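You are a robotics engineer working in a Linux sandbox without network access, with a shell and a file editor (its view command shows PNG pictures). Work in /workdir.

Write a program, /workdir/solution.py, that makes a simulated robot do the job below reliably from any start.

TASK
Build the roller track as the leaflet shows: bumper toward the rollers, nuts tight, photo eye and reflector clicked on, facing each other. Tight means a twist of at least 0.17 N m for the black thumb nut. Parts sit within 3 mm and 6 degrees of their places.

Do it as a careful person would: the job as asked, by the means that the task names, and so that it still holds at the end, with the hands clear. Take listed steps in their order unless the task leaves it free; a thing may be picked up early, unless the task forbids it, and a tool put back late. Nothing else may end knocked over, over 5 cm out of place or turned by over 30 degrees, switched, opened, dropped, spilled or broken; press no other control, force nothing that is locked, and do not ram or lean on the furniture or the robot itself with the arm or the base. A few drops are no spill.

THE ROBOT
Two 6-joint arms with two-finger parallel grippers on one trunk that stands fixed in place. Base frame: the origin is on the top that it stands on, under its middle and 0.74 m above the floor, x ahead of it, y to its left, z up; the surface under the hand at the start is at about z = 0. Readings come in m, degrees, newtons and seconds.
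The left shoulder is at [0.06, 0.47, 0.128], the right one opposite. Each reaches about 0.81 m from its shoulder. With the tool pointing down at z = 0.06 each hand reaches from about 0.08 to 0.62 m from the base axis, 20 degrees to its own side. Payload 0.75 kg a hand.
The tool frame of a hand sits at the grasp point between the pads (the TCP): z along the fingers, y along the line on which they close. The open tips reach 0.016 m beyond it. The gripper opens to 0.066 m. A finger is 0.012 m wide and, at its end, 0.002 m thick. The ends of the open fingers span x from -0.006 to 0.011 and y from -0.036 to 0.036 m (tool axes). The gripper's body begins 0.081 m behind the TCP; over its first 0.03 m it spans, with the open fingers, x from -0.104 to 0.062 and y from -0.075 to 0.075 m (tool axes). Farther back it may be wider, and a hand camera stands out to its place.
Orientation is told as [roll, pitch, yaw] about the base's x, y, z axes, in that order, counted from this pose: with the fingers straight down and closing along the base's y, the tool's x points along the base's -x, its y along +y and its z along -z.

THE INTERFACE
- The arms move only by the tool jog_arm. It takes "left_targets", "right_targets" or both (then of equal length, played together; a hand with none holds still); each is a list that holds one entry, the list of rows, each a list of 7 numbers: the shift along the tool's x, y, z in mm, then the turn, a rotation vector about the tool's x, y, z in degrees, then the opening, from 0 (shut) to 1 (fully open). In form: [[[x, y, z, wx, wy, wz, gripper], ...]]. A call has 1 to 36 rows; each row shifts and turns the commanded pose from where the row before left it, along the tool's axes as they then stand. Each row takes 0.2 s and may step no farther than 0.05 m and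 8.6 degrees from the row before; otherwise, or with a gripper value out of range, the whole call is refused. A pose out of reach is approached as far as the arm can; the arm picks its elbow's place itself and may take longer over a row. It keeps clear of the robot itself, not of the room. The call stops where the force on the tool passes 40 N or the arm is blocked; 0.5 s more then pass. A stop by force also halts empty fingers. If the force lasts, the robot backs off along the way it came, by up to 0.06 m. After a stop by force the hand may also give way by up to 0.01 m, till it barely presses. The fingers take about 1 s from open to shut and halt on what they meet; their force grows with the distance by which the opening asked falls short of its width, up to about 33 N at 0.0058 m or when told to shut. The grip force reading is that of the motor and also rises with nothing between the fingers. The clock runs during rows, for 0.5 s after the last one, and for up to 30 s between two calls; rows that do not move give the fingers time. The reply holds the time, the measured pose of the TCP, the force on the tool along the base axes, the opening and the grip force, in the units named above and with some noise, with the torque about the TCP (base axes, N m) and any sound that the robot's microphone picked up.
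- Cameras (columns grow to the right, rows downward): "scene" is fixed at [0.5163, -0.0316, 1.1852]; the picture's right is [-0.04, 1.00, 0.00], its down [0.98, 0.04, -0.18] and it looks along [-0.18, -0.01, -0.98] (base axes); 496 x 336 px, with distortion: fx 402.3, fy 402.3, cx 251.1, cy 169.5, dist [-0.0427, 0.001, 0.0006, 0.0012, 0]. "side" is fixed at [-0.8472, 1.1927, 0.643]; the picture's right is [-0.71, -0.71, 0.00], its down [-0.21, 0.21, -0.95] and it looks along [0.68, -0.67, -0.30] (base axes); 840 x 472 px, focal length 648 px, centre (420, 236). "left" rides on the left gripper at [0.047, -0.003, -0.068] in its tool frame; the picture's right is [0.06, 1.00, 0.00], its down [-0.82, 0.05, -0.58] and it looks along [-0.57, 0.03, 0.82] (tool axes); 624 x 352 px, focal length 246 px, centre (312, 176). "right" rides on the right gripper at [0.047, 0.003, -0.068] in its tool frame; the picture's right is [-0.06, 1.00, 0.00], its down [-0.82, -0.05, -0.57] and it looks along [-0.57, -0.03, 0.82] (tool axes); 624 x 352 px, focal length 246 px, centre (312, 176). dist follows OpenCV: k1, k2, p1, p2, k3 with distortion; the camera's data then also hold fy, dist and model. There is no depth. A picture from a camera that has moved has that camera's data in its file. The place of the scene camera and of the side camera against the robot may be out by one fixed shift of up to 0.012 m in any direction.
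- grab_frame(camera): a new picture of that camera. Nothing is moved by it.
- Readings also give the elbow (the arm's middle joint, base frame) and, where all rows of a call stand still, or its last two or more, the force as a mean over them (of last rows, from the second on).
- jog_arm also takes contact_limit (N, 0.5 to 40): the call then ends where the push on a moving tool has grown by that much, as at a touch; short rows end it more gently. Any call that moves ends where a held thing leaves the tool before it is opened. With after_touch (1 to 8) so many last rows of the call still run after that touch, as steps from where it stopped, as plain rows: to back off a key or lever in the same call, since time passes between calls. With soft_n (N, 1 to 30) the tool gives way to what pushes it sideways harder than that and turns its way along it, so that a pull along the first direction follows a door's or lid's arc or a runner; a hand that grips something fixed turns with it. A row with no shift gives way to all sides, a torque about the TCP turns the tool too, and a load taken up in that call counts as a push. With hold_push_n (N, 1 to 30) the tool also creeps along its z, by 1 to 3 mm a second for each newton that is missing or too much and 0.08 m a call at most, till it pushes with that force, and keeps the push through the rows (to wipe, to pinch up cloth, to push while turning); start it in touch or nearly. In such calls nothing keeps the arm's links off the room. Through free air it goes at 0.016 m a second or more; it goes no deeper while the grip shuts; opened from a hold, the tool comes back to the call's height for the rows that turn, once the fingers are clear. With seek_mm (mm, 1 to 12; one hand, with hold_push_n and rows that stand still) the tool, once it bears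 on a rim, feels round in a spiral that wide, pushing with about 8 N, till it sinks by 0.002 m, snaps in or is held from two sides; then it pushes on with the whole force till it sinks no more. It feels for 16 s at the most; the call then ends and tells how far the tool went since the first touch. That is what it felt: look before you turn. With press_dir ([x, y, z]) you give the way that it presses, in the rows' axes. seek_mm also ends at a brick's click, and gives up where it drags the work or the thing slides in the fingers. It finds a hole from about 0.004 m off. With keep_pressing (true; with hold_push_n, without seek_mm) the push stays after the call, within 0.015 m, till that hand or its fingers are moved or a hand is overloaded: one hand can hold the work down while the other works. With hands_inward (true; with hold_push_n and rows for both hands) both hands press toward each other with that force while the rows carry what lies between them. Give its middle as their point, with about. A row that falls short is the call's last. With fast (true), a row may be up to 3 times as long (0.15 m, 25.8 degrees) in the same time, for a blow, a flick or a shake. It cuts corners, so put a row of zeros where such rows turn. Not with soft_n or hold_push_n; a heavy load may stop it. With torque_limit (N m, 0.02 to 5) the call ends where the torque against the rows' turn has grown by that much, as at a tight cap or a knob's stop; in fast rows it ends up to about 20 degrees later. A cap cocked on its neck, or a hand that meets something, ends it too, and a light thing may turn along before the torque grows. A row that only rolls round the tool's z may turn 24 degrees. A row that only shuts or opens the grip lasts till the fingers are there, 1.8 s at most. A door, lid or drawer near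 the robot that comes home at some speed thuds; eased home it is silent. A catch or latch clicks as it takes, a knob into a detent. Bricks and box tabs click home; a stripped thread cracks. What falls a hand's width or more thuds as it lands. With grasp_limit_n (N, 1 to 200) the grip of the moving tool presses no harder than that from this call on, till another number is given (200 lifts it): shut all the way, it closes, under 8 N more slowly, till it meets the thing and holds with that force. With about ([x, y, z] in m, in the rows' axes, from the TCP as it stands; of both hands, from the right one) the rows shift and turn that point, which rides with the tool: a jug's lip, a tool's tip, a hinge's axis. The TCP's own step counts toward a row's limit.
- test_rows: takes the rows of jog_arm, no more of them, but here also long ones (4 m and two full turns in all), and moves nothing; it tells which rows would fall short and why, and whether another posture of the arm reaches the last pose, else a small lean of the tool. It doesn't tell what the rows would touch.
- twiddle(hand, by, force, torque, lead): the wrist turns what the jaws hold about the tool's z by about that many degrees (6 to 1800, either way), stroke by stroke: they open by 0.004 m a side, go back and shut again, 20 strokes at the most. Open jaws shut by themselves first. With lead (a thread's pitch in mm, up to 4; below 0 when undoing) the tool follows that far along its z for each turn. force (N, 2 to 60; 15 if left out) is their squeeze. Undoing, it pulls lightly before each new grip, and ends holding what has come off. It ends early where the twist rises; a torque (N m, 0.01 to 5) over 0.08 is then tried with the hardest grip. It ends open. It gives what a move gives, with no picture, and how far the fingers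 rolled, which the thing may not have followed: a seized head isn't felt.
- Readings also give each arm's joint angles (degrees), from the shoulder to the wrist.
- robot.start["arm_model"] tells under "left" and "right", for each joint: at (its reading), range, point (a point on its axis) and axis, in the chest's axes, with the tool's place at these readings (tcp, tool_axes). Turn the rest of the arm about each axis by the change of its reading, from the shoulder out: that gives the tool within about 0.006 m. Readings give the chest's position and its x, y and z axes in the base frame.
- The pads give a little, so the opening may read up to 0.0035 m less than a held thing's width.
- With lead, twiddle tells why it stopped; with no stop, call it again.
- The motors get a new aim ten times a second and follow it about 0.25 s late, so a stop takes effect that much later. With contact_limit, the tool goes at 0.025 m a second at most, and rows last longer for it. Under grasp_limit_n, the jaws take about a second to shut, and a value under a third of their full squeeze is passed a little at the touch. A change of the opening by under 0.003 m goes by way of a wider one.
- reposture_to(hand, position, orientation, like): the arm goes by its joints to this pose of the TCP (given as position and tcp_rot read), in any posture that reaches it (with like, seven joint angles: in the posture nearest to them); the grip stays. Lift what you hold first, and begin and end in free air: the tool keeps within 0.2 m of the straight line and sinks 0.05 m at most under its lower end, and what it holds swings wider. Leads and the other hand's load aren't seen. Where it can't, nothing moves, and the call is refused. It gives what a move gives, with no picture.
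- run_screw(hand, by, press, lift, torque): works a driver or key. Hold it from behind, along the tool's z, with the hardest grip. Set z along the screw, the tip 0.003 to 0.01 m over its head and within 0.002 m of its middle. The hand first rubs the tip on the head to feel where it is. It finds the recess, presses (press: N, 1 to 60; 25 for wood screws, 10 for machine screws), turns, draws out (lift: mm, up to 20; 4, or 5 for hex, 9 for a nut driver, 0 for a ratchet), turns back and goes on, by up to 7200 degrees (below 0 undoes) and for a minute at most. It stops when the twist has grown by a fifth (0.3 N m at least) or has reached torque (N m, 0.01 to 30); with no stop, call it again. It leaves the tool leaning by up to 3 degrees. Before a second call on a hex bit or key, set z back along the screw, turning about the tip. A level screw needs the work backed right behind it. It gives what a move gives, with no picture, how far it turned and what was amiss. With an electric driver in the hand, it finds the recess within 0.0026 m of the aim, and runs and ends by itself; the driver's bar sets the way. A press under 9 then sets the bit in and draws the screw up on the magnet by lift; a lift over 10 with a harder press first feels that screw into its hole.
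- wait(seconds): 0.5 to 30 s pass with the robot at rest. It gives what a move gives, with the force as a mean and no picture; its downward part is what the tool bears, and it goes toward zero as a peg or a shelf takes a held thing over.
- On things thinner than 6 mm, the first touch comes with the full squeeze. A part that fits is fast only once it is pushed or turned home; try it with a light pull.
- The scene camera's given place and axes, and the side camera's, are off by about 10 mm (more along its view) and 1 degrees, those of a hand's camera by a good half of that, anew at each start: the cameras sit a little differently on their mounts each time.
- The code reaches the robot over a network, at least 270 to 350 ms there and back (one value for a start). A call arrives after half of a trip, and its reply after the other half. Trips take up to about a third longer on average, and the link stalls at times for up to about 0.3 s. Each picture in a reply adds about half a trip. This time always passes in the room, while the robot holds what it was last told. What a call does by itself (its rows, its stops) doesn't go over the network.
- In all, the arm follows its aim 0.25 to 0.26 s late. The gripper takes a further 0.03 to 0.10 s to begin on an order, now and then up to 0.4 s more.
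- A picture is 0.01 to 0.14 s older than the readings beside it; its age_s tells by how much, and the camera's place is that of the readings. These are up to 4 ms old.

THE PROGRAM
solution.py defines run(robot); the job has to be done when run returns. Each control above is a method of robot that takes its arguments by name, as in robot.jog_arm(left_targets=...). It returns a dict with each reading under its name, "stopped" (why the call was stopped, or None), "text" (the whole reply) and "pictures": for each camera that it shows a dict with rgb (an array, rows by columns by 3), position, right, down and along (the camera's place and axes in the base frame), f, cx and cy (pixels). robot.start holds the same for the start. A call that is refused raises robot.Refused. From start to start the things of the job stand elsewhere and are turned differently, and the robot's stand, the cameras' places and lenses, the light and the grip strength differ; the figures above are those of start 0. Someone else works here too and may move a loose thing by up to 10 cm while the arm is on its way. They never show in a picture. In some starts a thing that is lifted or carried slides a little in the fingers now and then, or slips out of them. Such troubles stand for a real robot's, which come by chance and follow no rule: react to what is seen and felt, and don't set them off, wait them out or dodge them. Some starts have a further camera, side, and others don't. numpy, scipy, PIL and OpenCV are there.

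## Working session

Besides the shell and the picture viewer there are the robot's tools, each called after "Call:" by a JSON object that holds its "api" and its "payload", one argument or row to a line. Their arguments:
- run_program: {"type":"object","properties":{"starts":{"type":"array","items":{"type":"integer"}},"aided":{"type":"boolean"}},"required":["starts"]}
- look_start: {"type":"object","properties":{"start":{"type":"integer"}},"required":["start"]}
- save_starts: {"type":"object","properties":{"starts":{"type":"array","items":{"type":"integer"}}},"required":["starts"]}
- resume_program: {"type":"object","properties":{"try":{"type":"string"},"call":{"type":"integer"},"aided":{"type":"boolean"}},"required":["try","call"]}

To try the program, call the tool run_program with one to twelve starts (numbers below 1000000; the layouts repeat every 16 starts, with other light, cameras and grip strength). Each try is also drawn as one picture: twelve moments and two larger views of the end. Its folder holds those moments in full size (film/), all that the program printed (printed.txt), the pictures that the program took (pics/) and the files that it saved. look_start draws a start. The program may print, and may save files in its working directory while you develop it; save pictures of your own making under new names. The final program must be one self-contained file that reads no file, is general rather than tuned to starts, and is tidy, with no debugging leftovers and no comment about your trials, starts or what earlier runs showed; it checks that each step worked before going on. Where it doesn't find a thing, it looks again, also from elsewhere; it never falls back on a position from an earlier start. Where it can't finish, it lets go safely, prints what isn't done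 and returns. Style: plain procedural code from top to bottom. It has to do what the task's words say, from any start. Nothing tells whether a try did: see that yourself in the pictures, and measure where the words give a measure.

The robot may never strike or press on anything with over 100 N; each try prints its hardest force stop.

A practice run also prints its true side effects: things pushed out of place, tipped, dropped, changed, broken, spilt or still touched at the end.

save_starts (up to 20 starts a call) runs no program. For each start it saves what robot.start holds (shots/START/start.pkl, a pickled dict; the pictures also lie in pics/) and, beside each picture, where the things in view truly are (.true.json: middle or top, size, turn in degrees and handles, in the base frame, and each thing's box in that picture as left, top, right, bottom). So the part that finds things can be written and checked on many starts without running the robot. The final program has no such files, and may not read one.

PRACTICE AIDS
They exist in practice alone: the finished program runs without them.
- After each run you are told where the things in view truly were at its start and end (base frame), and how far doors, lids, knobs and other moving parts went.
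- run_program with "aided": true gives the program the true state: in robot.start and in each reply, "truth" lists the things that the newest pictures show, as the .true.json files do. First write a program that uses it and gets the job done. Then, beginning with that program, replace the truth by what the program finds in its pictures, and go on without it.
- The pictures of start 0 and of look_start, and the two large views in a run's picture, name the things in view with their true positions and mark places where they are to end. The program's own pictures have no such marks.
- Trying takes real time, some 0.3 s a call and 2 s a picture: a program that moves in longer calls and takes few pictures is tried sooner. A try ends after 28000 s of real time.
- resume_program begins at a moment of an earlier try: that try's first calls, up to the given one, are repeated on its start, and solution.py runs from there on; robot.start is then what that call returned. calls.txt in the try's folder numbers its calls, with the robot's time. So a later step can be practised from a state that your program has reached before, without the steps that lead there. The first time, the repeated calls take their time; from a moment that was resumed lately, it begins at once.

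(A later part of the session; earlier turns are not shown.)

```bash
cd /workdir && cat src/c_see.py src/d_arm.py
```

```text
# ---------------------------------------------------------------- matching shapes to pictures

def prepare(raw):
    """A picture without distortion, with its camera's pose as read and its edge strengths."""
    rgb = np.ascontiguousarray(raw['rgb'])
    f, centre = raw['f'], np.array([raw['cx'], raw['cy']]) - 0.5
    if 'dist' in raw:
        given = np.array([[f, 0, centre[0]], [0, raw['fy'], centre[1]], [0, 0, 1]])
        rgb = cv2.undistort(rgb, given, np.array(raw['dist'], float), None, np.array([[f, 0, centre[0]], [0, f, centre[1]], [0, 0, 1]]))
    tone = cv2.GaussianBlur(np.sqrt(rgb.astype(np.float32) + 4), (0, 0), 0.6)
    du, dv = (cv2.Sobel(tone, cv2.CV_32F, a, 1 - a, ksize=3, scale=1 / 8) for a in (1, 0))
    grain = max(0.02, float(np.median(norm(du))))
    read = frame(np.array(raw['right'], float), np.array(raw['along'], float), np.array(raw['position']) * 1000)
    du, dv = du / grain, dv / grain
    return dict(rgb=rgb, f=f, centre=centre, read=read, pose=read, ridges=ridges(du, dv), du=(32 * du).astype(np.int16), dv=(32 * dv).astype(np.int16))


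def project(pic, points):
    """Pixels of points given in the camera's frame."""
    return pic['centre'] + pic['f'] * points[..., :2] / np.maximum(points[..., 2:], 1)


def sample(image, pixels):
    count = pixels.size // 2
    padded = np.zeros((count // 100 + 1, 100, 2), np.float32)
    padded.reshape(-1, 2)[:count] = pixels.reshape(-1, 2)
    values = cv2.remap(image, padded, None, cv2.INTER_LINEAR).reshape(-1, *image.shape[2:])
    return values[:count].reshape(pixels.shape[:-1] + image.shape[2:])


def hidden(eye, points, solids, margin=0.0):
    """Which points lie behind or in one of the solids, as seen from the eye."""
    rays = points - eye
    length = norm(rays)
    rays = rays / length[:, None]
    out = np.zeros(len(points), bool)
    middles, farthest = np.reshape([corners[:2] for corners, _ in solids], (-1, 2, 3)).transpose(1, 0, 2) - eye
    passing = (middles @ rays.T) ** 2 > (norm(middles) ** 2 - (norm(farthest - middles) + 3) ** 2)[:, None]
    for k in np.flatnonzero(passing.any(1)):
        planes, near = solids[k][1], np.flatnonzero(passing[k] & ~out)
        slope = planes[:, :3] @ rays[near].T + 1e-9
        cross = -(planes[:, :3] @ eye + planes[:, 3] - margin)[:, None] / slope
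        enter = np.where(slope < 0, cross, 0).max(0)
        leave = np.where(slope > 0, cross, np.inf).min(0)
        out[near] = enter < np.minimum(leave, length[near])
    return out


def outline(pic, shape, T, others=(), gap=2.5):
    """Points and tangents, in the shape's frame, of the edges that the picture shows when the shape is at T."""
    view = inv(pic['pose']) @ T
    eye = inv(view)[:3, 3]
    edges = np.vstack(shape['edges'])
    sight = unit(eye - edges[:, :3])
    facing = np.maximum((sight * edges[:, 6:9]).sum(1), (sight * edges[:, 9:]).sum(1))
    found = [edges[(facing > 0.03) & (np.abs((sight * edges[:, 3:6]).sum(1)) < 0.97), :6]]
    for a, b, radius in shape['tubes']:
        axis = unit(b - a)
        out = eye - a - axis * ((eye - a) @ axis)
        if norm(out) > 2 * radius:
            near = radius / norm(out)
            for side in (-1, 1):
                rim = radius * (near * unit(out) + side * np.sqrt(1 - near ** 2) * np.cross(axis, unit(out)))
                found.append(edge(a + rim, b + rim, Z, Z)['edges'][0][:, :6])
    found = np.vstack(found)
    seen = carry(view, found[:, :3])
    pixels = project(pic, seen)
    ahead = project(pic, seen + found[:, 3:] @ view[:3, :3].T) - pixels
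    keep = (seen[:, 2] > 20) & (pixels > 3).all(1) & (pixels < np.array(pic['rgb'].shape[1::-1]) - 4).all(1)
    spacing = norm(ahead) * 2 / gap
    keep &= (np.arange(len(found)) * 0.618) % 1 < spacing
    found = found[keep]
    points = carry(T, found[:, :3])
    eye = pic['pose'][:3, 3]
    keep = ~hidden(eye, points, moved(dict(shape, edges=[], tubes=[]), T)['solids'] + list(others), -0.3)
    keep &= ~hidden(np.zeros(3), carry(inv(pic['pose']), points), pic.get('fingers', ()), pic.get('margin', 0.6))
    return found[keep]


def linearise(pic, T, found):
    """Pixels and normals of edge points, and how the pixels move with a small step of the shape in its own frame."""
    view = inv(pic['pose']) @ T
    R = view[:3, :3]
    seen = carry(view, found[:, :3])
    pixels = project(pic, seen)
    lens = np.zeros((len(seen), 2, 3))
    lens[:, 0, 0] = lens[:, 1, 1] = 1
    lens[:, :, 2] = -seen[:, :2] / seen[:, 2:]
    lens = (lens * (pic['f'] / seen[:, 2])[:, None, None]) @ R
    tangent = unit(np.einsum('nij,nj->ni', lens, found[:, 3:]))
    moves = np.concatenate([lens, np.radians(np.cross(found[:, None, :3], lens))], 2)
    return pixels, tangent[:, ::-1] * [1, -1], moves


def ridges(du, dv):
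    """The pixels that lie on edges: column, row, exact place as a complex number, and direction of the normal."""
    uu, uv, vv = (cv2.GaussianBlur(np.einsum('ijk,ijk->ij', a, b), (3, 3), 0) for a, b in ((du, du), (du, dv), (dv, dv)))
    strength = np.sqrt(np.einsum('ijk,ijk->ij', du, du) + np.einsum('ijk,ijk->ij', dv, dv))
    v, u = np.nonzero(strength > 4)
    turn, top = 0.5 * np.arctan2(2 * uv[v, u], uu[v, u] - vv[v, u]), strength[v, u]
    before, after = (sample(strength, np.c_[u + k * np.cos(turn), v + k * np.sin(turn)]) for k in (-1, 1))
    exact = u + 1j * v + np.exp(1j * turn) * 0.5 * (before - after) / np.minimum(before - 2 * top + after, -1e-6)
    return [column[(top >= before) & (top > after)] for column in (u, v, exact.astype(np.complex64), turn)]


def edge_field(pic, low, high, directions):
    """For each of these twelfths of a half turn, and each pixel in a window: the nearest edge pixel that has such a normal."""
    u, v, exact, turn = pic['ridges']
    inside = (u >= low[0]) & (u < high[0]) & (v >= low[1]) & (v < high[1])
    u, v, exact, turn = u[inside] - low[0], v[inside] - low[1], exact[inside] - complex(*low), turn[inside]
    field = np.full((len(directions), high[1] - low[1], high[0] - low[0]), -1e3, np.complex64)
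    for layer, k in zip(field, directions):
        mine = np.cos(2 * (turn - k * np.pi / 12)) > 0.83
        if mine.any():
            blank = np.ones(layer.shape, np.uint8)
            blank[v[mine], u[mine]] = 0
            layer[:] = exact[mine][cv2.distanceTransformWithLabels(blank, cv2.DIST_L2, 3, labelType=cv2.DIST_LABEL_PIXEL)[1] - 1]
    return field


def telling(normals, moves, spread):
    """Weights that let the few points which alone fix some direction count as much as the many on long edges."""
    J = np.einsum('ni,nij->nj', normals, moves) @ spread
    share = np.ones(len(J))
    for _ in range(3):
        share = np.sqrt(share * ((J @ np.linalg.inv((J.T * share) @ J / len(J) + 0.3 * np.eye(J.shape[1]))) * J).sum(1) + 1e-9)
        share = np.minimum(share / share.mean(), 4)
    return share / share.mean()


def search(pic, pixels, normals, moves, spread, tries):
    """Likely steps of the shape, best first: many random steps within the spread are each drawn to the nearest edges."""
    share = telling(normals, moves, spread).cumsum()
    pick = np.searchsorted(share, (np.arange(150) + 0.5) / 150 * share[-1])
    pixels, normals, moves = pixels[pick], normals[pick] @ [1, 1j], moves[pick] @ spread
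    low, high = np.clip([(pixels - 3 * norm(moves)).min(0) - 8, (pixels + 3 * norm(moves)).max(0) + 8], 0, pic['rgb'].shape[1::-1]).astype(int)
    directions, layer = np.unique((np.angle(normals) * 12 / np.pi).round() % 12, return_inverse=True)
    field = edge_field(pic, low, high, directions)
    height, width = field.shape[1:]
    layer = layer * height * width
    moves = (moves[:, 0] + 1j * moves[:, 1]).astype(np.complex64)
    pixels, normals = ((pixels - low) @ [1, 1j]).astype(np.complex64), normals.astype(np.complex64).conj()
    J = (moves * normals[:, None]).real
    free = J.shape[1]
    pairs = (J[:, :, None] * J[:, None, :]).reshape(len(J), -1)
    wide = float(np.sqrt((J ** 2).sum(1).mean()))
    steps = np.random.default_rng(0).normal(size=(int(np.clip(40 * wide, 60, 900)), free)).astype(np.float32) * 1.2
    steps[0] = 0
    for soft in (5, 4, 3, 3, 2, 2, 1.5, 1.5, 1, 1, 1):
        soft = min(soft, max(1, 0.6 * wide))
        at = pixels + steps @ moves.T
        way = field.ravel()[layer + (at.imag + 0.5).astype(int).clip(0, height - 1) * width + (at.real + 0.5).astype(int).clip(0, width - 1)] - at
        near = 1 / (1 + (way.real ** 2 + way.imag ** 2) / (2 * soft * soft))
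        merit = near.mean(1) - 0.003 * (steps ** 2).sum(1)
        order = np.argsort(-merit)[:max(60, int(0.75 * len(steps)))]
        steps, trust, way = steps[order], near[order] ** 2 / (soft * soft), (way[order] * normals).real
        told = (trust @ pairs).reshape(-1, free, free) + np.eye(free, dtype=np.float32)
        steps = steps + np.float32(1.3) * np.linalg.solve(told, ((trust * way) @ J - steps)[..., None])[..., 0]
    chosen = steps[:1]
    for candidate in steps:
        if len(chosen) < tries and np.abs((chosen - candidate) @ J.T).max(1).min() > 1.5:
            chosen = np.vstack([chosen, candidate])
    return chosen @ spread.T


def nearest_edges(pic, pixels, normals, reach):
    """For each point, the way along its normal to the most likely edge, and how clear that edge is."""
    ways = np.arange(-reach - 1, reach + 1.1, 0.5)
    line = pixels[:, None] + normals[:, None] * ways[:, None]
    du, dv = sample(pic['du'], line) / 32, sample(pic['dv'], line) / 32
    nu, nv = normals[:, 0, None, None], normals[:, 1, None, None]
    across, along = norm(du * nu + dv * nv), norm(du * nv - dv * nu)
    clear = across ** 2 / (across ** 2 + 25) * (across ** 2 / (across ** 2 + along ** 2 + 1e-6)) ** 3
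    peak = (across[:, 2:-2] >= across[:, 1:-3]) & (across[:, 2:-2] > across[:, 3:-1])
    best = (peak * clear[:, 2:-2] * np.exp(-(ways[2:-2] / reach) ** 2 * 1.5)).argmax(1) + 2
    rows = np.arange(len(best))
    before, top, after = (across[rows, best + k] for k in (-2, 0, 2))
    way = ways[best] + np.clip(0.5 * (before - after) / np.minimum(before - 2 * top + after, -1e-6), -0.5, 0.5)
    return way, clear[rows, best] * peak[rows, best - 2]


def settle(pic, T, found, origin, spread):
    """Refines a pose on the nearest edges. Gives it with the share that shows of its outline and of the edges across its length, and what the picture tells."""
    weight = np.linalg.inv(spread @ spread.T + 1e-6 * np.eye(6))
    for reach in (2.5, 2, 1.5):
        pixels, normals, moves = linearise(pic, T, found)
        way, clear = nearest_edges(pic, pixels, normals, reach)
        J = np.einsum('ni,nij->nj', normals, moves)
        off, change = unstep(inv(origin) @ T), np.zeros(6)
        for _ in range(3):
            trust = clear / (1 + ((way - J @ change) / (0.4 * reach)) ** 2) ** 2 * min(1, 150 / len(J))
            told = (J.T * trust) @ J
            change = np.linalg.solve(told + weight, (J.T * trust) @ way - weight @ off)
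        T = T @ step(change)
    off = off + change
    shows = clear * np.exp(-((way - J @ change) / 0.9) ** 2)
    match, across = float(np.mean(telling(normals, moves, spread) * shows)), (J[:, 0] / norm(moves[..., :3]).max(1)) ** 2
    seen = off + np.linalg.solve(told + 1e-6 * np.eye(6), (J.T * trust) @ (way - J @ change))
    return dict(pose=T, match=match, merit=match - 0.003 * off @ weight @ off, told=told, seen=seen, count=len(found),
                ends=(across @ shows + 1) / (across.sum() + 4))


def track(pic, shape, T, spread, others=(), tries=3, origin=None):
    """Matches a shape to a picture, near the pose T. The columns of spread are the likely steps in the shape's frame."""
    best = dict(pose=T, match=0.0, merit=-1.0, told=np.zeros((6, 6)), seen=np.zeros(6), count=0, ends=0.0)
    found = outline(pic, shape, T, others)
    if len(found) < 8:
        return best
    for start in search(pic, *linearise(pic, T, found), spread, tries):
        start = T @ step(start)
        shown = outline(pic, shape, start, others)
        if len(shown) >= 8:
            best = max(best, settle(pic, start, shown, *(origin or (T, spread))), key=lambda fit: fit['merit'])
    return best


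def hunt(pic, shape, T, spread, others=()):
    """Like track, but starts from several poses where the spread covers many pixels."""
    found = outline(pic, shape, T, others)
    wide = np.sqrt(((linearise(pic, T, found)[2] @ spread) ** 2).sum((1, 2)).mean()) if len(found) else 0
    if wide < 12:
        return track(pic, shape, T, spread, others)
    starts = np.random.default_rng(1).normal(size=(min(int(wide / 3), 12), 6)) * 0.6
    starts[0] = 0
    fits = [track(pic, shape, T @ step(spread @ start), 0.6 * spread, others, 3, (T, spread)) for start in starts]
    best = max(fits, key=lambda fit: fit['merit'])
    return max(best, track(pic, shape, best['pose'], spread * 5 / wide, others, 3, (T, spread)), key=lambda fit: fit['merit'])


# ---------------------------------------------------------------- the arms and what is known of them

HANDS = ('left', 'right')
SHOULDER = dict(left=np.array([60, 470, 128.0]), right=np.array([60, -470, 128.0]))
MOUNT = dict(left=frame([0.0597, 0.9982, 0], [-0.5735, 0.0342, 0.8185], [47.1, -2.86, -69.3]),
             right=frame([-0.0597, 0.9982, 0], [-0.5735, -0.0342, 0.8185], [46.8, 2.8, -67.9]))
AXES = (Z, Y, Y, Z, Y, Z)
CORNERS = np.array([(0, 0, 0), (64, 0, -85), *((x, y * side, z) for x, y, z in ((22, 79, -60), (-22, 79, -60), (-135, 28, -115), (-135, 28, -160)) for side in (-1, 1))])
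SLACK = np.array([0.17, 0.64, 0.46, 0.12, 0.2, 0.15])   # friction lets each joint rest about this many degrees from its aim
SHAKE = np.array([0.1, 0.17, 0.2, 0.14, 0.19, 0.17])    # and each move ends about this far off
LOCAL = np.array([0.4, 0.4, 0.4, 0.12, 0.12, 0.12])     # what offsets of the joints leave unexplained
ERRORS = dict(left=slice(0, 15), right=slice(15, 30))   # of each arm: six joint offsets, a shift of its base, a local error
arms = {}
world = {}


class Setback(Exception):
    """A step did not go as planned and has to be taken up again."""


def joints(hand, T):
    """Waist, shoulder, elbow and the three wrist joints, for one pose or many."""
    wrist = T[..., :3, 3] - 199.8 * T[..., :3, 2] - SHOULDER[hand]
    waist = np.arctan2(wrist[..., 1], wrist[..., 0])
    bend = np.arccos(np.clip((norm(wrist) ** 2 - 306 ** 2 - 300 ** 2) / (2 * 306 * 300), -1, 1))
    lift = np.arctan2(norm(wrist[..., :2]), wrist[..., 2]) - np.arctan2(300 * np.sin(bend), 306 + 300 * np.cos(bend))
    across = np.stack([-np.sin(waist), np.cos(waist), 0 * waist], -1)
    forearm = np.stack([np.sin(lift + bend) * np.cos(waist), np.sin(lift + bend) * np.sin(waist), np.cos(lift + bend)], -1)
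    R = np.stack([np.cross(across, forearm), across, forearm], -2) @ T[..., :3, :3]
    return np.degrees(np.stack([waist, lift, bend, np.arctan2(R[..., 1, 2], R[..., 0, 2]), np.arccos(np.clip(R[..., 2, 2], -1, 1)),
                                np.arctan2(R[..., 2, 1], -R[..., 2, 0])], -1))


def links(hand, angles):
    """The pose behind each joint's link. The last is the tool's."""
    poses = [pose(SHOULDER[hand])]
    for axis, turn, length in zip(AXES, angles, (0, 306, 300, 0, 0, 199.8)):
        poses.append(poses[-1] @ pose(turn=axis * turn) @ pose(length * Z))
    return poses


def jacobian(hand, angles):
    """The step, in the base frame, that a degree of each joint gives the tool."""
    return np.transpose([adjoint(T) @ np.r_[0, 0, 0, axis] for T, axis in zip(links(hand, angles), AXES)])


def true_pose(hand, read):
    error = world['errors'][ERRORS[hand]]
    return shifted(links(hand, joints(hand, read) + error[:6])[-1], error[6:9]) @ step(error[9:])


def joints_for(hand, T):
    """The joint readings at which the tool truly is at T."""
    error = world['errors'][ERRORS[hand]]
    return joints(hand, shifted(T @ inv(step(error[9:])), -error[6:9])) - error[:6]


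def tool(hand):
    return true_pose(hand, arms[hand]['read'])


def strain(hand, T):
    """Zero for an easy pose. It grows where the arm was stopped before and toward the joints' limits, and is endless beyond them or by the arm's foot."""
    angles = joints_for(hand, T)
    left = np.minimum(angles - [-135, -85, 20, -100, 15, -168], [135, 78, 158, 100, 122, 168] - angles)
    corners = CORNERS @ np.swapaxes(T[..., :3, :3], -1, -2) + T[..., None, :3, 3] - SHOULDER[hand]
    cramped = ((norm(corners[..., :2]) < 100) & (corners[..., 2] < 120)).any(-1)
    stopped = sum(2 * np.exp(-norm((angles - then) / [12, 12, 12, 20, 20, 35]) ** 2) for then in arms[hand]['stops'])
    return np.where(cramped | (left.min(-1) < 0), np.inf, stopped + (np.maximum(0, 1 - left / [10, 10, 30, 40, 12, 30]) ** 2).sum(-1))


def listen(reply):
    world['heard'] += ''.join(reply['text'].split('heard:')[1:])


def note(reply):
    for hand in HANDS:
        if hand + '_position' in reply:
            read = pose(np.array(reply[hand + '_position']) * 1000)
            read[:3, :3] = Rotation.from_euler('xyz', reply[hand + '_tcp_rot'], degrees=True).as_matrix() * [-1, 1, -1]
            arms[hand].update(read=read, opening=reply[hand + '_opening'] * 1000, force=np.array(reply[hand + '_ft_force']))
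    listen(reply)
    return reply


def held(hand):
    return next((thing for thing in world['things'] if thing['on'] == hand), None)


def lose(thing, why):
    world['lost'] = middle(thing)
    world['things'] = [t for t in world['things'] if t is not thing]
    raise Setback(f"the {thing['kind']} {why}")


def play(hand, aims, grip=None, **options):
    """Sends the aims as rows. Gives the reply to the last call."""
    arm = arms[hand]
    arm['grip'] = arm['grip'] if grip is None else float(np.clip(grip / 66, 0, 1))
    for first in range(0, len(aims), 36):
        part = aims[first:first + 36]
        rows = [unstep(inv(a) @ b).round(4).tolist() + [arm['grip']] for a, b in zip([arm['aim']] + part, part)]
        reply = note(world['robot'].jog_arm(**{hand + '_targets': [rows]}, **options))
        arm['aim'] = part[-1]
        if reply['stopped']:
            lose_aim(hand)
            break
    for thing in filter(None, map(held, HANDS)):
        if arms[thing['on']]['opening'] < thing['width'] - 5:
            lose(thing, 'slipped out of the fingers')
    if reply['stopped'] and 'torque_limit' not in options:
        raise Setback(reply['stopped'])
    return reply


def lose_aim(hand):
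    """After a stop, the aim is only known to be near the tool."""
    arm = arms[hand]
    spread = jacobian(hand, joints(hand, arm['read'])) * (SLACK + 0.5)
    arm['aim'] = arm['read']
    arm['lag_doubt'][:6] = arm['lag_doubt'][:, :6] = 0
    arm['lag_doubt'][:6, :6] = spread @ spread.T


def sag_and_slack(hand, angles):
    """How far each joint sags from its aim, and how far friction holds it from there. The shoulder's grow with its load."""
    upper, fore = np.sin(np.radians(np.cumsum(angles[1:3])))
    load = max(0.77 * upper + 0.5 * fore, 0.1)
    return np.array([0, 1.17 * load - 0.14, 0.45 * fore, 0, 0, 0]) + arms[hand]['sag'], (SLACK + np.eye(6)[1] * 0.66 * (load - 0.67)) * arms[hand]['slack']


def learn_lag(hand, miss, lead, swept):
    """Shares out what the joints missed by among the aim itself, their sag hereabouts, and their friction."""
    arm = arms[hand]
    kept = np.r_[np.ones(6), np.full(6, np.exp(-swept / 30 - 0.03)), np.ones(6)]
    doubt = arm['lag_doubt'] * np.outer(kept, kept) + np.diag((1 - kept ** 2) * np.tile(SHAKE, 3) ** 2)
    J = jacobian(hand, joints(hand, arm['read']))
    doubt[:6, :6] += (J * np.maximum(np.abs(miss) - 1, 0.01) ** 2) @ J.T
    H = np.c_[inv(J), np.eye(6), -np.diag(lead)]
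    gain = doubt @ H.T @ inv(H @ doubt @ H.T + np.diag(SHAKE ** 2))
    change = gain @ miss
    arm.update(aim=links(hand, joints(hand, arm['aim']) + inv(J) @ change[:6])[-1], sag=arm['sag'] * kept[6] + change[6:12],
               slack=(arm['slack'] + change[12:]).clip(0.6, 1.5), lag_doubt=doubt - gain @ H @ doubt)


def spaced(poses, mm, degrees):
    """Poses along the straight legs between the given ones, in steps no longer than these."""
    out = []
    for a, b in zip(poses, poses[1:]):
        leg = unstep(inv(a) @ b)
        count = int(max(norm(leg[:3]) / mm, norm(leg[3:]) / degrees)) + 1
        out += [a @ step(leg * (k + 1) / count) for k in range(count)]
    return out


def follow(hand, path, grip=None, mm=45.0, free=True, **options):
    """Moves the tool through true poses. Each joint's aim leads by what its friction takes, and makes up for its sag."""
    arm = arms[hand]
    first = at = joints(hand, arm['read'])
    lead, aims = np.zeros(6), [arm['aim']]
    for T in spaced([tool(hand)] + path, mm * 0.8, 6.5):
        wanted = joints_for(hand, T)
        sag, slack = sag_and_slack(hand, wanted)
        lead = (lead + (wanted - at) * slack / SHAKE).clip(-slack, slack)
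        at = wanted
        aims.append(links(hand, wanted + lead - sag)[-1])
    arm['stops'].append(at)
    reply = play(hand, spaced(aims, 49, 8.5), grip, **options)
    if 'out of reach' in reply['text'] and norm(tool(hand)[:3, 3] - path[-1][:3, 3]) > 10:
        raise Setback(f'the {hand} arm does not get there')
    arm['stops'].pop()
    if free:
        learn_lag(hand, joints(hand, arm['read']) - at, lead, np.abs(at - first).max())
    return reply


def hold_at(hand, T, mm, high, points):
    """Brings the tool to T, until these points of the tool are that near to their places, sideways and in height."""
    for ease in (1, 1, 1, 1.25, 1.5, 1.75, 2, 2.5):
        off = np.reshape(carry(tool(hand), points) - carry(T, points), (-1, 3))
        if norm(off[:, :2]).max() < mm * ease and np.abs(off[:, 2]).max() < high * ease:
            return
        follow(hand, [T])
    arms[hand]['stops'].append(joints_for(hand, T))
    raise Setback(f'the {hand} hand does not come to its place')


def within_reach(hand, T):
    """The pose, tipped outward and drawn toward the shoulder as far as is needed."""
    angles = joints_for(hand, T)
    T = turned(T, -links(hand, angles)[5][:3, 1] * max(0, angles[4] - 121), T[:3, 3])
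    wrist = T[:3, 3] - 199.8 * T[:3, 2] - SHOULDER[hand]
    out = norm(wrist[:2])
    return shifted(T, np.r_[wrist[:2] / out * min(0, np.sqrt(max(590 ** 2 - wrist[2] ** 2, 0)) - out), 0])


def grab(camera):
    reply = world['robot'].grab_frame(camera=camera)
    listen(reply)
    return prepare(reply['pictures'][camera])


def look(hand):
    """A picture from a hand's camera, with the best guess of where it was taken."""
    arm, local = arms[hand], slice(ERRORS[hand].stop - 6, ERRORS[hand].stop)
    pic = grab(hand)
    arm['read'] = pic['read'] @ inv(MOUNT[hand])
    way = unstep(inv(arm['looked']) @ arm['read'])
    kept = np.ones(33)
    kept[local] = np.exp(-norm(way[:3]) / 150 - norm(way[3:]) / 40)
    world['errors'] = world['errors'] * kept
    world['doubt'] = world['doubt'] * np.outer(kept, kept)
    world['doubt'][local, local] += np.diag((1 - kept[local] ** 2) * LOCAL ** 2)
    arm['looked'] = arm['read']
    pic.update(hand=hand, pose=tool(hand) @ arm['mount'], fingers=moved(fingers(arm['opening']), inv(arm['mount']))['solids'])
    return pic


def find_mount(hand, pic):
    """Where the camera truly sits, from the fingers in its picture."""
    pic = dict(pic, pose=MOUNT[hand], fingers=())
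    fits = [track(pic, finger_edges(arms[hand]['opening']), pose(z * Z), np.diag([4, 3, 3, 0.4, 0.4, 0.4])) for z in range(-15, 16, 5)]
    best = max(fits, key=lambda fit: fit['match'])
    arms[hand]['mount'] = inv(best['pose']) @ MOUNT[hand]
    return best['match']


def unsettle_bed(mm):
    world['doubt'][30:, 30:] += np.diag([mm, mm, mm / 3]) ** 2


def sight_bed(pic):
    """Matches the bed to a hand's picture, and learns from it where the bed is and how the arm's readings err."""
    hand, bed = pic['hand'], world['bed']
    angles = joints(hand, arms[hand]['read']) + world['errors'][ERRORS[hand]][:6]
    H = np.zeros((6, 33))
    H[:, ERRORS[hand]] = -adjoint(inv(bed)) @ np.c_[jacobian(hand, angles), np.eye(6)[:, :3], adjoint(tool(hand))]
    H[[0, 1, 5], [30, 31, 32]] = 1
    spread = np.linalg.cholesky(H @ world['doubt'] @ H.T)
    fit = hunt(pic, built(), bed, 1.5 * spread, blocking(pic, [t for t in world['things'] if not part_of_frame(t)], False))
    if fit['match'] > 0.3:
        world['doubt'] = np.linalg.inv(np.linalg.inv(world['doubt']) + H.T @ fit['told'] @ H)
        change = world['doubt'] @ H.T @ fit['told'] @ fit['seen']
        world['errors'] = world['errors'] + np.r_[change[:30], 0, 0, 0]
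        world['bed'] = bed @ pose((change[30], change[31], 0), change[32] * Z)
        pic['pose'] = tool(hand) @ arms[hand]['mount']
    return fit


def begin(robot):
    arm_doubt = np.r_[1, 0.6, 0.6, 3, 2.2, 2.2, 6, 4, 1.5, LOCAL]
    world.update(robot=robot, bed=pose(-999 * Z), errors=np.zeros(33), doubt=np.diag(np.r_[arm_doubt, arm_doubt, 10, 10, 1.5] ** 2), heard='',
                 things=[], bare=False, surveys=0, overview={}, lost=None, misses=[], bad_grips=[])
    for hand in HANDS:
        arms[hand] = dict(grip=1.0, mount=MOUNT[hand], stops=[], sag=np.zeros(6), slack=np.ones(6),
                          lag_doubt=np.diag(np.r_[np.zeros(6), SHAKE, np.full(6, 0.2)] ** 2))
    note(robot.start)
    for hand in HANDS:
        lose_aim(hand)
        arms[hand]['looked'] = arms[hand]['read']
```

```bash
cd /workdir && cat src/e_plan.py src/f_move.py
```

```text
# ---------------------------------------------------------------- the parts, and how to hold them

def grips(points, closings, approach, turns, depth, width, fee=0.0, end=0):
    """Tool poses in a part's frame, each with the width held and a cost. The fingertips reach depth beyond the point.

    It costs more if one of the part's ends, at x = +-end, is out of the camera's view.
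    """
    out = []
    for point in points:
        for closing in closings:
            for turn in turns:
                along = carry(spin(closing, turn), approach(closing))
                T = frame(np.cross(closing, along), along, point) @ pose((-3.2, 0, depth - 16))
                blind = carry(inv(T), np.outer((-end, end), X))[:, 0].max() > 40
                out.append((T, width, fee + 0.6 * (min(abs(turn), 90) / 45) ** 2 + (point[0] / 60) ** 2 + 1.5 * (end > 0 and blind)))
    return out


def kind(shape, count, handles, twins, rims, span, faint, margin):
    """Twins are the turns that leave a part as it was. It has to clear rims, at x = +-span, at these heights above its place.

    A picture shows the part if more than the share faint of its outline is found. An unlikely pose has to do better by the margin.
    """
    points = cloud(shape)
    poses, widths, fees = (np.array(column) for column in zip(*handles))
    return dict(shape=shape, count=count, cloud=points, middle=(points.min(0) + points.max(0)) / 2, size=np.ptp(points, axis=0), twins=np.array(twins),
                grips=poses, widths=widths, fees=fees, rims=rims, keys=np.outer((-span, span), X), small=span == 0, faint=faint, margin=margin)


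def bar_grips(height, depth, thickness):
    stations, leans = (0, -35, 35, -70, 70), np.arange(-45, 46, 7.5)
    return (grips([(x, 0, height) for x in stations], (Y, -Y), lambda closing: -Z, leans, depth, 14)
            + grips([(x, 0, thickness - height) for x in stations], (Y, -Y), lambda closing: Z, leans, depth, 14)
            + grips([(x, 0, thickness / 2) for x in stations], (Z, -Z), lambda closing: Y, leans, 2.5, thickness)
            + grips([(x, 0, thickness / 2) for x in stations], (Z, -Z), lambda closing: -Y, leans, 2.5, thickness))


def head_grips(across, along):
    leans = range(-180, 180, 10)
    return (grips([(0, 0, 21)], (Y, -Y), lambda closing: -Z, leans, 4, across)
            + grips([(0, 0, 21)], (X, -X), lambda closing: -Z, leans, 4, along, 0.5))


ROUND = range(0, 360, 15)
HALF_TURN = [np.eye(4), spin(Z, 180)]
RADII = [carry(spin(X, a), Y) for a in ROUND]
ROLLER_GRIPS = (grips([(x, 0, 0) for x in (0, -20, 20, -28, 28)], RADII, lambda closing: np.cross(X, closing), range(-45, 46, 15), 4.5, 20, end=55)
                + grips([(x, 0, 0) for x in (0, -20, 20)], RADII, lambda closing: np.cross(X, closing), (0,), 1.8, 20, 2.5, 55))
STOP_GRIPS = (grips([(x, 3, 41) for x in (0, -18, 18, -32, 32)], (Y, -Y), lambda closing: -Z, np.arange(-45, 46, 7.5), 6, 12)
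              + grips([(x, 0, 26) for x in (0, -25, 25, -50, 50)], (Z, -Z), lambda closing: -Y, range(-30, 31, 15), 1.5, 52)
              + grips([(x, 0, 26) for x in (0, -25, 25, -50, 50)], (Z, -Z), lambda closing: Y, range(-30, 31, 15), 1.5, 52))
SIDES = [carry(spin(Z, a), Y) for a in ROUND]
NUT_GRIPS = (grips([(0, 0, 8.5)], SIDES, lambda closing: -Z, range(-110, 111, 10), 4.5, 23.2)
             + grips([(0, 0, 6.5)], SIDES, lambda closing: Z, range(-60, 61, 10), 2, 23.2))
ROLLER_TWINS = [flip @ spin(X, a) for flip in HALF_TURN for a in ROUND]
KINDS = {
    'strip': kind(STRIP, 2, bar_grips(11, 6, 20), HALF_TURN, [48], 105, 0.45, 0.04),
    'steel roller': kind(ROLLER, 6, ROLLER_GRIPS, ROLLER_TWINS, [17, 11], 65, 0.3, 0.06),
    'orange roller': kind(ROLLER, 2, ROLLER_GRIPS, ROLLER_TWINS, [17, 11], 65, 0.3, 0.06),
    'end stop': kind(STOP, 1, STOP_GRIPS, [np.eye(4)], [33], 68, 0.33, 0.12),
    'rail': kind(RAIL, 2, bar_grips(8, 4.5, 12), HALF_TURN, [28], 105, 0.36, 0.04),
    'nut': kind(NUT, 4, NUT_GRIPS, [spin(Z, a) for a in ROUND], [16], 0, 0.3, 0.12),
    'photo eye': kind(EYE, 1, head_grips(25.4, 24), [np.eye(4)], [9], 0, 0.33, 0.08),
    'reflector': kind(REFLECTOR, 1, head_grips(29.2, 17), [np.eye(4)], [9], 0, 0.3, 0.08)}
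CLICKING = ('photo eye', 'reflector')
BED_CLOUD = cloud(BED)


def where(thing):
    """The pose of a thing, which is kept in the frame of what bears it: a hand, the bed or the table."""
    base = tool(thing['on']) if thing['on'] in HANDS else world['bed'] if thing['on'] == 'bed' else np.eye(4)
    return base @ thing['pose']


def hand_over(thing, bearer):
    T = where(thing)
    thing.update(on=bearer, pose=np.eye(4))
    thing['pose'] = inv(where(thing)) @ T


def solids_of(thing):
    return moved(dict(KINDS[thing['kind']]['shape'], edges=[], tubes=[]), where(thing))['solids']


def middle(thing):
    return carry(where(thing), KINDS[thing['kind']]['middle'])


def fixtures():
    """Points on what stands tall: the leaflet, the wall behind it, the camera's pole and the feet of the arms."""
    rod = moved(cylinder(0, 0, 24, 0, 450), pose(90 * Z, -15 * Y))
    feet = [cylinder(x, y, radius, 0, top) for x, y, _ in SHOULDER.values() for radius, top in ((105, 15), (65, 130))]
    wall = moved(join(LEAFLET, block((172, 173), (-750, 750), (0, 480)), block((20, 170), (-150, 150), (0, 20))), world['leaflet'])
    return np.vstack([cloud(join(rod, cylinder(0, 0, 50, 0, 50), cylinder(0, 0, 38, 50, 105), *feet), 8), cloud(wall, 12)])


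def obstacles(but=None):
    things = [carry(where(t), KINDS[t['kind']]['cloud']) for t in world['things'] if t is not but and t['on'] not in HANDS]
    return np.vstack([world['fixtures'], carry(world['bed'], BED_CLOUD), *things, *([but['near']] if but else [])])


@functools.cache
def gripper(width, opening):
    """The solids of a hand whose fingers move between the width and the opening."""
    swept = zip(fingers(width)['solids'], fingers(opening)['solids'])
    return join(BODY, *(solid(np.vstack([a[0], b[0]])) for a, b in swept))['solids']


def clearance(T, solids, points, floor=0.0):
    """How far the solids, at T, stay from the points and from the floor, up to 20 mm."""
    least, local = 20.0, carry(inv(T), points)
    for corners, planes in solids:
        near = local[(local[:, 2] > corners[:, 2].min() - 20) & (local[:, 2] < corners[:, 2].max() + 20)]
        near = near[((near > corners.min(0) - 20) & (near < corners.max(0) + 20)).all(1)]
        least = min(least, 2 * (carry(T, corners)[:, 2].min() - floor), (near @ planes[:, :3].T + planes[:, 3]).max(1).min(initial=20))
    return least


def crowding(T, width, points, floor):
    """The cost of standing at T with the fingers around something this wide, and of leaving from there. Also the best opening."""
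    far = norm(points - carry(T, -70 * Z))
    points, tall = points[far < 210], points[(far < 260) & (points[:, 2] > 70)]
    room = min(clearance(away, BODY['solids'], tall, -99) for away in (shifted(T @ pose(-35 * Z), 15 * Z), shifted(T, 55 * Z)))
    best = (-np.inf, width)
    for gap in (8, 5, 3.5, 2):
        if gap > best[0]:
            best = max(best, (min(gap, clearance(T, gripper(width, width + 2 * gap), points, floor)), width + 2 * gap))
    return (np.inf if best[0] < -3 else (max(0, 6 - best[0]) / 3) ** 2 + max(0, 10 - room) / 2), best[1]


def effort(hand, T, rise):
    """The cost of working at T and this far above it, for one pose or many. It counts a steep view as best."""
    slant = np.degrees(np.arccos(-T[..., 2, :3] @ MOUNT[hand][:3, 2]))
    lean = np.degrees(np.arccos(np.clip(-T[..., 2, 2], -1, 1)))
    cost = np.maximum(strain(hand, T), strain(hand, shifted(T, rise * Z))) * 2 + (np.maximum(0, slant - 50) / 15) ** 2
    return np.where(lean > 56, np.inf, cost + 0.3 * (lean / 45) ** 2)


def plan_place(hand, thing, grip, width, goal, points, bound=np.inf):
    """The best of the twin poses at a goal for a thing in this grip: its cost, the thing's pose and the opening."""
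    twins = goal @ KINDS[thing['kind']]['twins']
    costs, best = effort(hand, twins @ grip, KINDS[thing['kind']]['rims'][0] + 10), (bound, None, None)
    for k in np.argsort(costs)[:12]:
        if costs[k] < best[0]:
            cost, opening = crowding(twins[k] @ grip, width, points, 0)
            best = min(best, (costs[k] + cost, twins[k], opening), key=lambda way: way[0])
    return best


def likeness(poses, T):
    """How like a grip that failed each of these is."""
    near = np.exp(-(norm(poses[:, :3, 3] - T[:3, 3]) / 30) ** 2)
    return near * (poses[:, :3, 1] @ T[:3, 1]) ** 8 * (1 + (poses[:, :3, 0] @ T[:3, 0]).clip(0, 1) ** 8)


def takings(thing, hand):
    """The cost of each grip on a thing as it lies, without regard to what is around it. A held thing has only the one."""
    its = KINDS[thing['kind']]
    if thing['on'] in HANDS:
        return np.where((np.arange(len(its['fees'])) == thing['k']) & (hand == thing['on']), 0, np.inf)
    poses = where(thing) @ its['grips']
    return its['fees'] + effort(hand, poses, 45) + sum(3 * likeness(poses, T) for T in world['bad_grips'])


def puttings(thing, hand, goal):
    its = KINDS[thing['kind']]
    return effort(hand, (goal @ its['twins'])[:, None] @ its['grips'], its['rims'][0] + 10).min(0)


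def hold(thing, hand, k, points):
    """One grip on a thing, with what it costs to get the fingers there."""
    its, T = KINDS[thing['kind']], where(thing)
    cost, opening = crowding(T @ its['grips'][k], its['widths'][k], points, carry(T, its['cloud'])[:, 2].min())
    return dict(cost=cost, thing=thing, hand=hand, k=k, grip=its['grips'][k], width=its['widths'][k], opening=opening)


def plan_move(thing, goal, bound=25.0):
    """The best hand and grip for taking a thing straight to a goal, or None."""
    points, ways, best = obstacles(thing), [], None
    for hand in HANDS:
        taking = takings(thing, hand)
        ways += [(cost, taking[k], hand, k) for k, cost in enumerate(taking + puttings(thing, hand, goal))]
    for least, taking, hand, k in sorted(ways)[:150]:
        if least < bound - 0.05:
            way = hold(thing, hand, k, points)
            if least + way['cost'] < bound:
                putting, end, _ = plan_place(hand, thing, way['grip'], way['width'], goal, points, bound - taking - way['cost'])
                if end is not None:
                    bound = taking + way['cost'] + putting
                    best = dict(way, cost=bound)
    return best


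@functools.cache
def gripper_cloud(width):
    return cloud(dict(solids=gripper(width, width + 20)), 7)


def plan_meeting(its, left, right):
    """The cost, and a part's pose in the air, for holding it in these two grips at once."""
    a, b = its['grips'][[left, right]]
    room = clearance(inv(a) @ b, gripper(its['widths'][right], its['widths'][right] + 20), gripper_cloud(its['widths'][left]), -np.inf)
    between = frame(carry(a, -100 * Z) - carry(b, -100 * Z), -a[:3, 2] - b[:3, 2], (a[:3, 3] + b[:3, 3]) / 2)
    spots = np.array([pose((290, 0, 170), yaw * Z) for yaw in (90, 60, 120, 30, 150)]) @ inv(between)
    costs = 2 * strain('left', spots @ a) + 2 * strain('right', spots @ b) + 0.1 * np.arange(5)
    return (np.inf if room < 10 else costs.min() + (20 - room) / 5), spots[costs.argmin()]


def plan_handover(thing, goal, bound=25.0):
    """The best way to a goal with a change of hands in the air, or None."""
    its, points, best = KINDS[thing['kind']], obstacles(thing), None
    tips, bodies = its['grips'][:, :3, 3], (its['grips'] @ [0, 0, -100, 1])[:, :3]
    apart = (norm(tips[:, None] - tips) > 30) & (norm(bodies[:, None] - bodies) > 135) & (its['grips'][:, :3, 2] @ its['grips'][:, :3, 2].T > -0.5)
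    for giver, taker in (HANDS, HANDS[::-1]):
        taking, putting = takings(thing, giver), its['fees'] + puttings(thing, taker, goal)
        first = functools.cache(lambda k: hold(thing, giver, k, points))
        last = functools.cache(lambda k: plan_place(taker, thing, its['grips'][k], its['widths'][k], goal, points)[0] + its['fees'][k])
        least = np.where(apart, taking[:, None] + putting, np.inf)
        for a, b in zip(*np.unravel_index(np.argsort(least, None)[:2000], least.shape)):
            if least[a, b] < bound and taking[a] + first(a)['cost'] + last(b) < bound:
                cost, spot = plan_meeting(its, *((a, b) if giver == 'left' else (b, a)))
                cost += taking[a] + first(a)['cost'] + last(b)
                if cost < bound:
                    bound, best = cost, dict(first(a), cost=cost, meeting=spot, then=dict(hold(thing, taker, b, points), opening=its['widths'][b] + 20))
    return best


def free_spots(thing, rests, margin=25):
    """Poses on the bare table, with this much room around them, in which a thing rests in one of these ways."""
    its, points = KINDS[thing['kind']], obstacles(thing)
    room = 2 * cv2.distanceTransform((world['bare'] & ~covered(points[points[:, 2] < 150])).astype(np.uint8), cv2.DIST_L2, 3)
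    grid = np.dstack([*np.mgrid[100:500:30, -420:421:30], np.zeros((14, 29))]).reshape(-1, 3)
    grid = grid[np.argsort(np.maximum(*(norm(grid - SHOULDER[hand]) for hand in HANDS)))]
    spots = []
    for rest in (spin(Z, a) @ face for a in range(0, 360, 30) for face in rests):
        T = rest @ pose(-its['middle'])
        T = shifted(T, -carry(T, its['cloud'])[:, 2].min() * Z)
        rooms = room[cells(grid[:, None] + carry(T, its['cloud'][::7]))].min(1)
        spots += [shifted(T, point) for point in grid[rooms > margin][:12]]
    return spots


def plan_relay(thing, goal, bound=25.0):
    """The best way to a goal for a thing that is put down on the way and taken anew, or None."""
    its, ranked, best = KINDS[thing['kind']], [], None
    taking = np.array([takings(thing, hand) for hand in HANDS])
    putting = np.array([its['fees'] + puttings(thing, hand, goal) for hand in HANDS])
    for spot in free_spots(thing, FACES + [spin(Y, -90)] * its['small']):
        there = np.array([effort(hand, spot @ its['grips'], 45) for hand in HANDS])
        fee = 1 + 3 * (spot[2, 2] < 0.9)
        ranked.append((fee + (taking + there).min() + (there + putting).min(), fee, spot))
    for least, fee, spot in sorted(ranked, key=lambda way: way[0])[:25]:
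        first = least < bound - 0.3 and plan_move(thing, spot, bound - fee)
        last = first and plan_move(dict(thing, on='table', pose=spot), goal, bound - fee - first['cost'])
        if last:
            bound = fee + first['cost'] + last['cost']
            best = dict(first, cost=bound, spot=spot)
    return best


def plan(things, goal):
    """The best way of getting one of the things to a goal: straight, from hand to hand, or by way of the table. Else None."""
    best = dict(cost=25.0)
    for planner, fee in ((plan_move, 0), (plan_handover, 2), (plan_relay, 3)):
        for thing in things:
            if best['cost'] > 2 * fee and not (planner is plan_handover and KINDS[thing['kind']]['small']):
                way = planner(thing, goal, best['cost'] - fee)
                best = dict(way, cost=way['cost'] + fee) if way else best
    return best if 'thing' in best else None


def places():
    """What the leaflet puts where, step by step, in the bed's frame."""
    return [[('strip', pose((0, y, 18.1))) for y in (-65, 65)],
            [('orange roller' if k > 5 else 'steel roller', pose((35 * (k - 3.5), 0, 30.1), 90 * Z)) for k in range(8)],
            [('end stop', pose((161.9, 0, 9.4), 90 * Z))],
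            [('rail', pose((0, y, 38.1))) for y in (-65, 65)],
            [('nut', pose((x, y, 50.1))) for x in (-105, 105) for y in (-65, 65)],
            [('photo eye', pose((42, -97, 36.7), 90 * Z)), ('reflector', pose((42, 97, 36.7), -90 * Z))]]


# ---------------------------------------------------------------- getting about and looking

def route(hand, a, b, bow):
    """Poses from a to b. The tool turns as the joints would turn it. Its way is straight, except in a wide swing, and then bowed aside by the given vector."""
    first, last = joints_for(hand, a), joints_for(hand, b)
    nearest = min(250, *(norm((T[:3, 3] - SHOULDER[hand])[:2]) for T in (a, b)))
    path = []
    for share in np.linspace(0, 1, int(max(norm(b[:3, 3] - a[:3, 3]) / 33, np.abs(last - first).max() / 6.3)) + 2)[1:-1]:
        T = links(hand, first + share * (last - first))[-1]
        line = a[:3, 3] + share * (b[:3, 3] - a[:3, 3])
        T[:3, 3] = (line if abs(last[0] - first[0]) < 130 else [*T[:2, 3], line[2]]) + np.sin(np.pi * share) ** 0.7 * np.array(bow)
        out = (T[:3, 3] - SHOULDER[hand]) * [1, 1, 0]
        path.append(within_reach(hand, shifted(T, unit(out) * max(0, nearest - norm(out)))))
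    return [a] + path + [b]


def travel(hand, goal, grip=None, height=130):
    """Goes up, across and down to a pose, around whatever stands tall."""
    a, b = (within_reach(hand, shifted(T, max(0, height - T[2, 3]) * Z)) for T in (tool(hand), goal))
    solids, load = gripper(0, 66), held(hand)
    if load:
        points = KINDS[load['kind']]['cloud']
        solids = solids + moved(block(*zip(points.min(0), points.max(0))), load['pose'])['solids']
    best = (-np.inf, None)
    for bow in ((0, 0, 0), (0, 0, 50), (-50, 0, 30), (50, 0, 30), (-110, 0, 70), (110, 0, 70), (-50, 0, 170)):
        path = route(hand, a, b, bow)
        rooms = [clearance(T, solids, world['fixtures'], 70) for T in path]
        best = max(best, (min(rooms) - norm(bow) / 100, path), key=lambda way: way[0])
        if min(rooms) >= min(rooms[0], rooms[-1]) - 2:
            break
    return follow(hand, best[1] + [goal], grip)


def park(hand):
    """Takes a hand out of the way of the other one and of the scene camera."""
    T = pose((250, SHOULDER[hand][1], 270), 180 * Y)
    if norm(unstep(inv(T) @ tool(hand))) > 30:
        travel(hand, T)


def other(hand):
    return HANDS[hand == 'left']


def part_of_frame(thing):
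    return thing['on'] == 'bed' and thing['kind'] in ('strip', 'rail')


def built():
    """The bed with the strips and rails that it already bears."""
    return join(BED, *(moved(KINDS[t['kind']]['shape'], t['pose']) for t in world['things'] if part_of_frame(t)))


def blocking(pic, things, bed=True):
    """The solids that may hide something in a picture."""
    shapes = [(KINDS[t['kind']]['shape'], where(t)) for t in things] + [(BED, world['bed'])] * bed
    if 'hand' in pic:
        hand = other(pic['hand'])
        shapes.append((join(BODY, fingers(arms[hand]['opening'])), tool(hand)))
    return [item for shape, T in shapes for item in moved(dict(shape, edges=[], tubes=[]), T)['solids']]


def match(thing, pic, T, spread, finder=hunt):
    """Matches a thing to a picture, near the pose T."""
    shiny = thing['kind'] == 'steel roller' and thing['on'] not in HANDS
    if shiny:
        T, spread = on_shine(pic, T, spread)
    fit = finder(pic, KINDS[thing['kind']]['shape'], T, spread, blocking(pic, [t for t in world['things'] if t is not thing]))
    return dict(fit, match=fit['match'] * min(1, gleam(fit['pose'], [pic]) / 0.6)) if shiny else fit


def adopt(thing, fit):
    """Keeps a matched pose, if enough of the thing shows there."""
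    seen = fit['match'] > KINDS[thing['kind']]['faint']
    if seen:
        thing['pose'] = thing['pose'] @ inv(where(thing)) @ fit['pose']
    return seen


def observe(thing, pic, mm, degrees):
    return adopt(thing, match(thing, pic, where(thing), loose(where(thing), KINDS[thing['kind']]['middle'], np.array(mm), np.array(degrees))))


def at_rest(name, T):
    """The pose, set level on the table or the tray if a part lies nearly so, else None."""
    its = KINDS[name]
    twin = max(T @ its['twins'], key=lambda twin: np.abs(twin[2, :3]).max())
    up = np.where(np.abs(twin[2, :3]) * its['size'] > 3.5, twin[2, :3], 0)
    T = turned(T, np.degrees(np.cross(twin[:3, :3] @ unit(up), Z)), carry(T, its['middle']))
    low = carry(T, its['cloud'])[:, 2].min()
    floor = min((0, TRAY), key=lambda floor: abs(low - floor))
    return shifted(T, (floor - low) * Z) if np.count_nonzero(up) == 1 and abs(low - floor) < 4.5 else None


def observe_lying(thing, pic, mm=4):
    """Matches a loose thing. A long one may have been pushed along itself, and most likely it rests level."""
    its, T = KINDS[thing['kind']], where(thing)
    spin_doubt, tilt_doubt = 4 if its['small'] else 2, 30 / its['size'].max()
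    best = match(thing, pic, T, loose(T, its['middle'], np.array([mm, mm, 1.5 if its['small'] else mm]), spin_doubt))
    if not its['small'] and mm > 3:
        fits = [match(thing, pic, T @ pose(side * x * X), np.diag([7, mm, 2, 1, 1, 1]), track) for x in np.arange(17.5, 0.4 * its['size'][0], 17.5) for side in (-1, 1)]
        scores = [(fit['match'] + 0.4 * fit['ends']) * (fit['count'] > 0.7 * best['count']) for fit in fits]
        if max(scores) > best['match'] + 0.4 * best['ends'] + 6.5 / its['size'][0]:
            best = fits[np.argmax(scores)]
            T = best['pose']
    rests = [rest for rest in (at_rest(thing['kind'], T), at_rest(thing['kind'], best['pose'])) if rest is not None]
    fits = [match(thing, pic, T, loose(T, its['middle'], np.array([mm, mm, 0.8]), np.array([tilt_doubt, tilt_doubt, spin_doubt]))) for T in rests]
    return adopt(thing, max(fits + [best], key=lambda fit: fit['match'] - its['margin'] * (fit is best)))


def between_pads(T, grip):
    """A thing's pose in the tool's frame, slid and turned between the pads as near to T as it gets."""
    return step(unstep(T @ inv(grip)) * [1, 0, 1, 0, 1, 0]) @ grip


def observe_held(thing, pic):
    """Matches a thing in the fingers, near where they took it. The other hand's view, or a clearly better match, moves that anchor."""
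    own, anchor = pic['hand'] == thing['on'], thing['anchor']
    spreads = ((0.7, 0.3, 0.7), (0.6, 0.7, 0.4)) if own else ((2, 0.6, 2), (0.8, 2, 0.6)), ((6, 0.6, 5), (1.5, 7, 1))
    near, far = (match(thing, pic, tool(thing['on']) @ anchor, loose(anchor, carry(inv(anchor), 10 * Z), np.array(mm), np.array(degrees))) for mm, degrees in spreads)
    slid = far['match'] > near['match'] + KINDS[thing['kind']]['margin']
    seen = adopt(thing, far if slid else near)
    if seen and (slid or not own):
        thing['anchor'] = between_pads(thing['pose'], anchor)
    return seen
```

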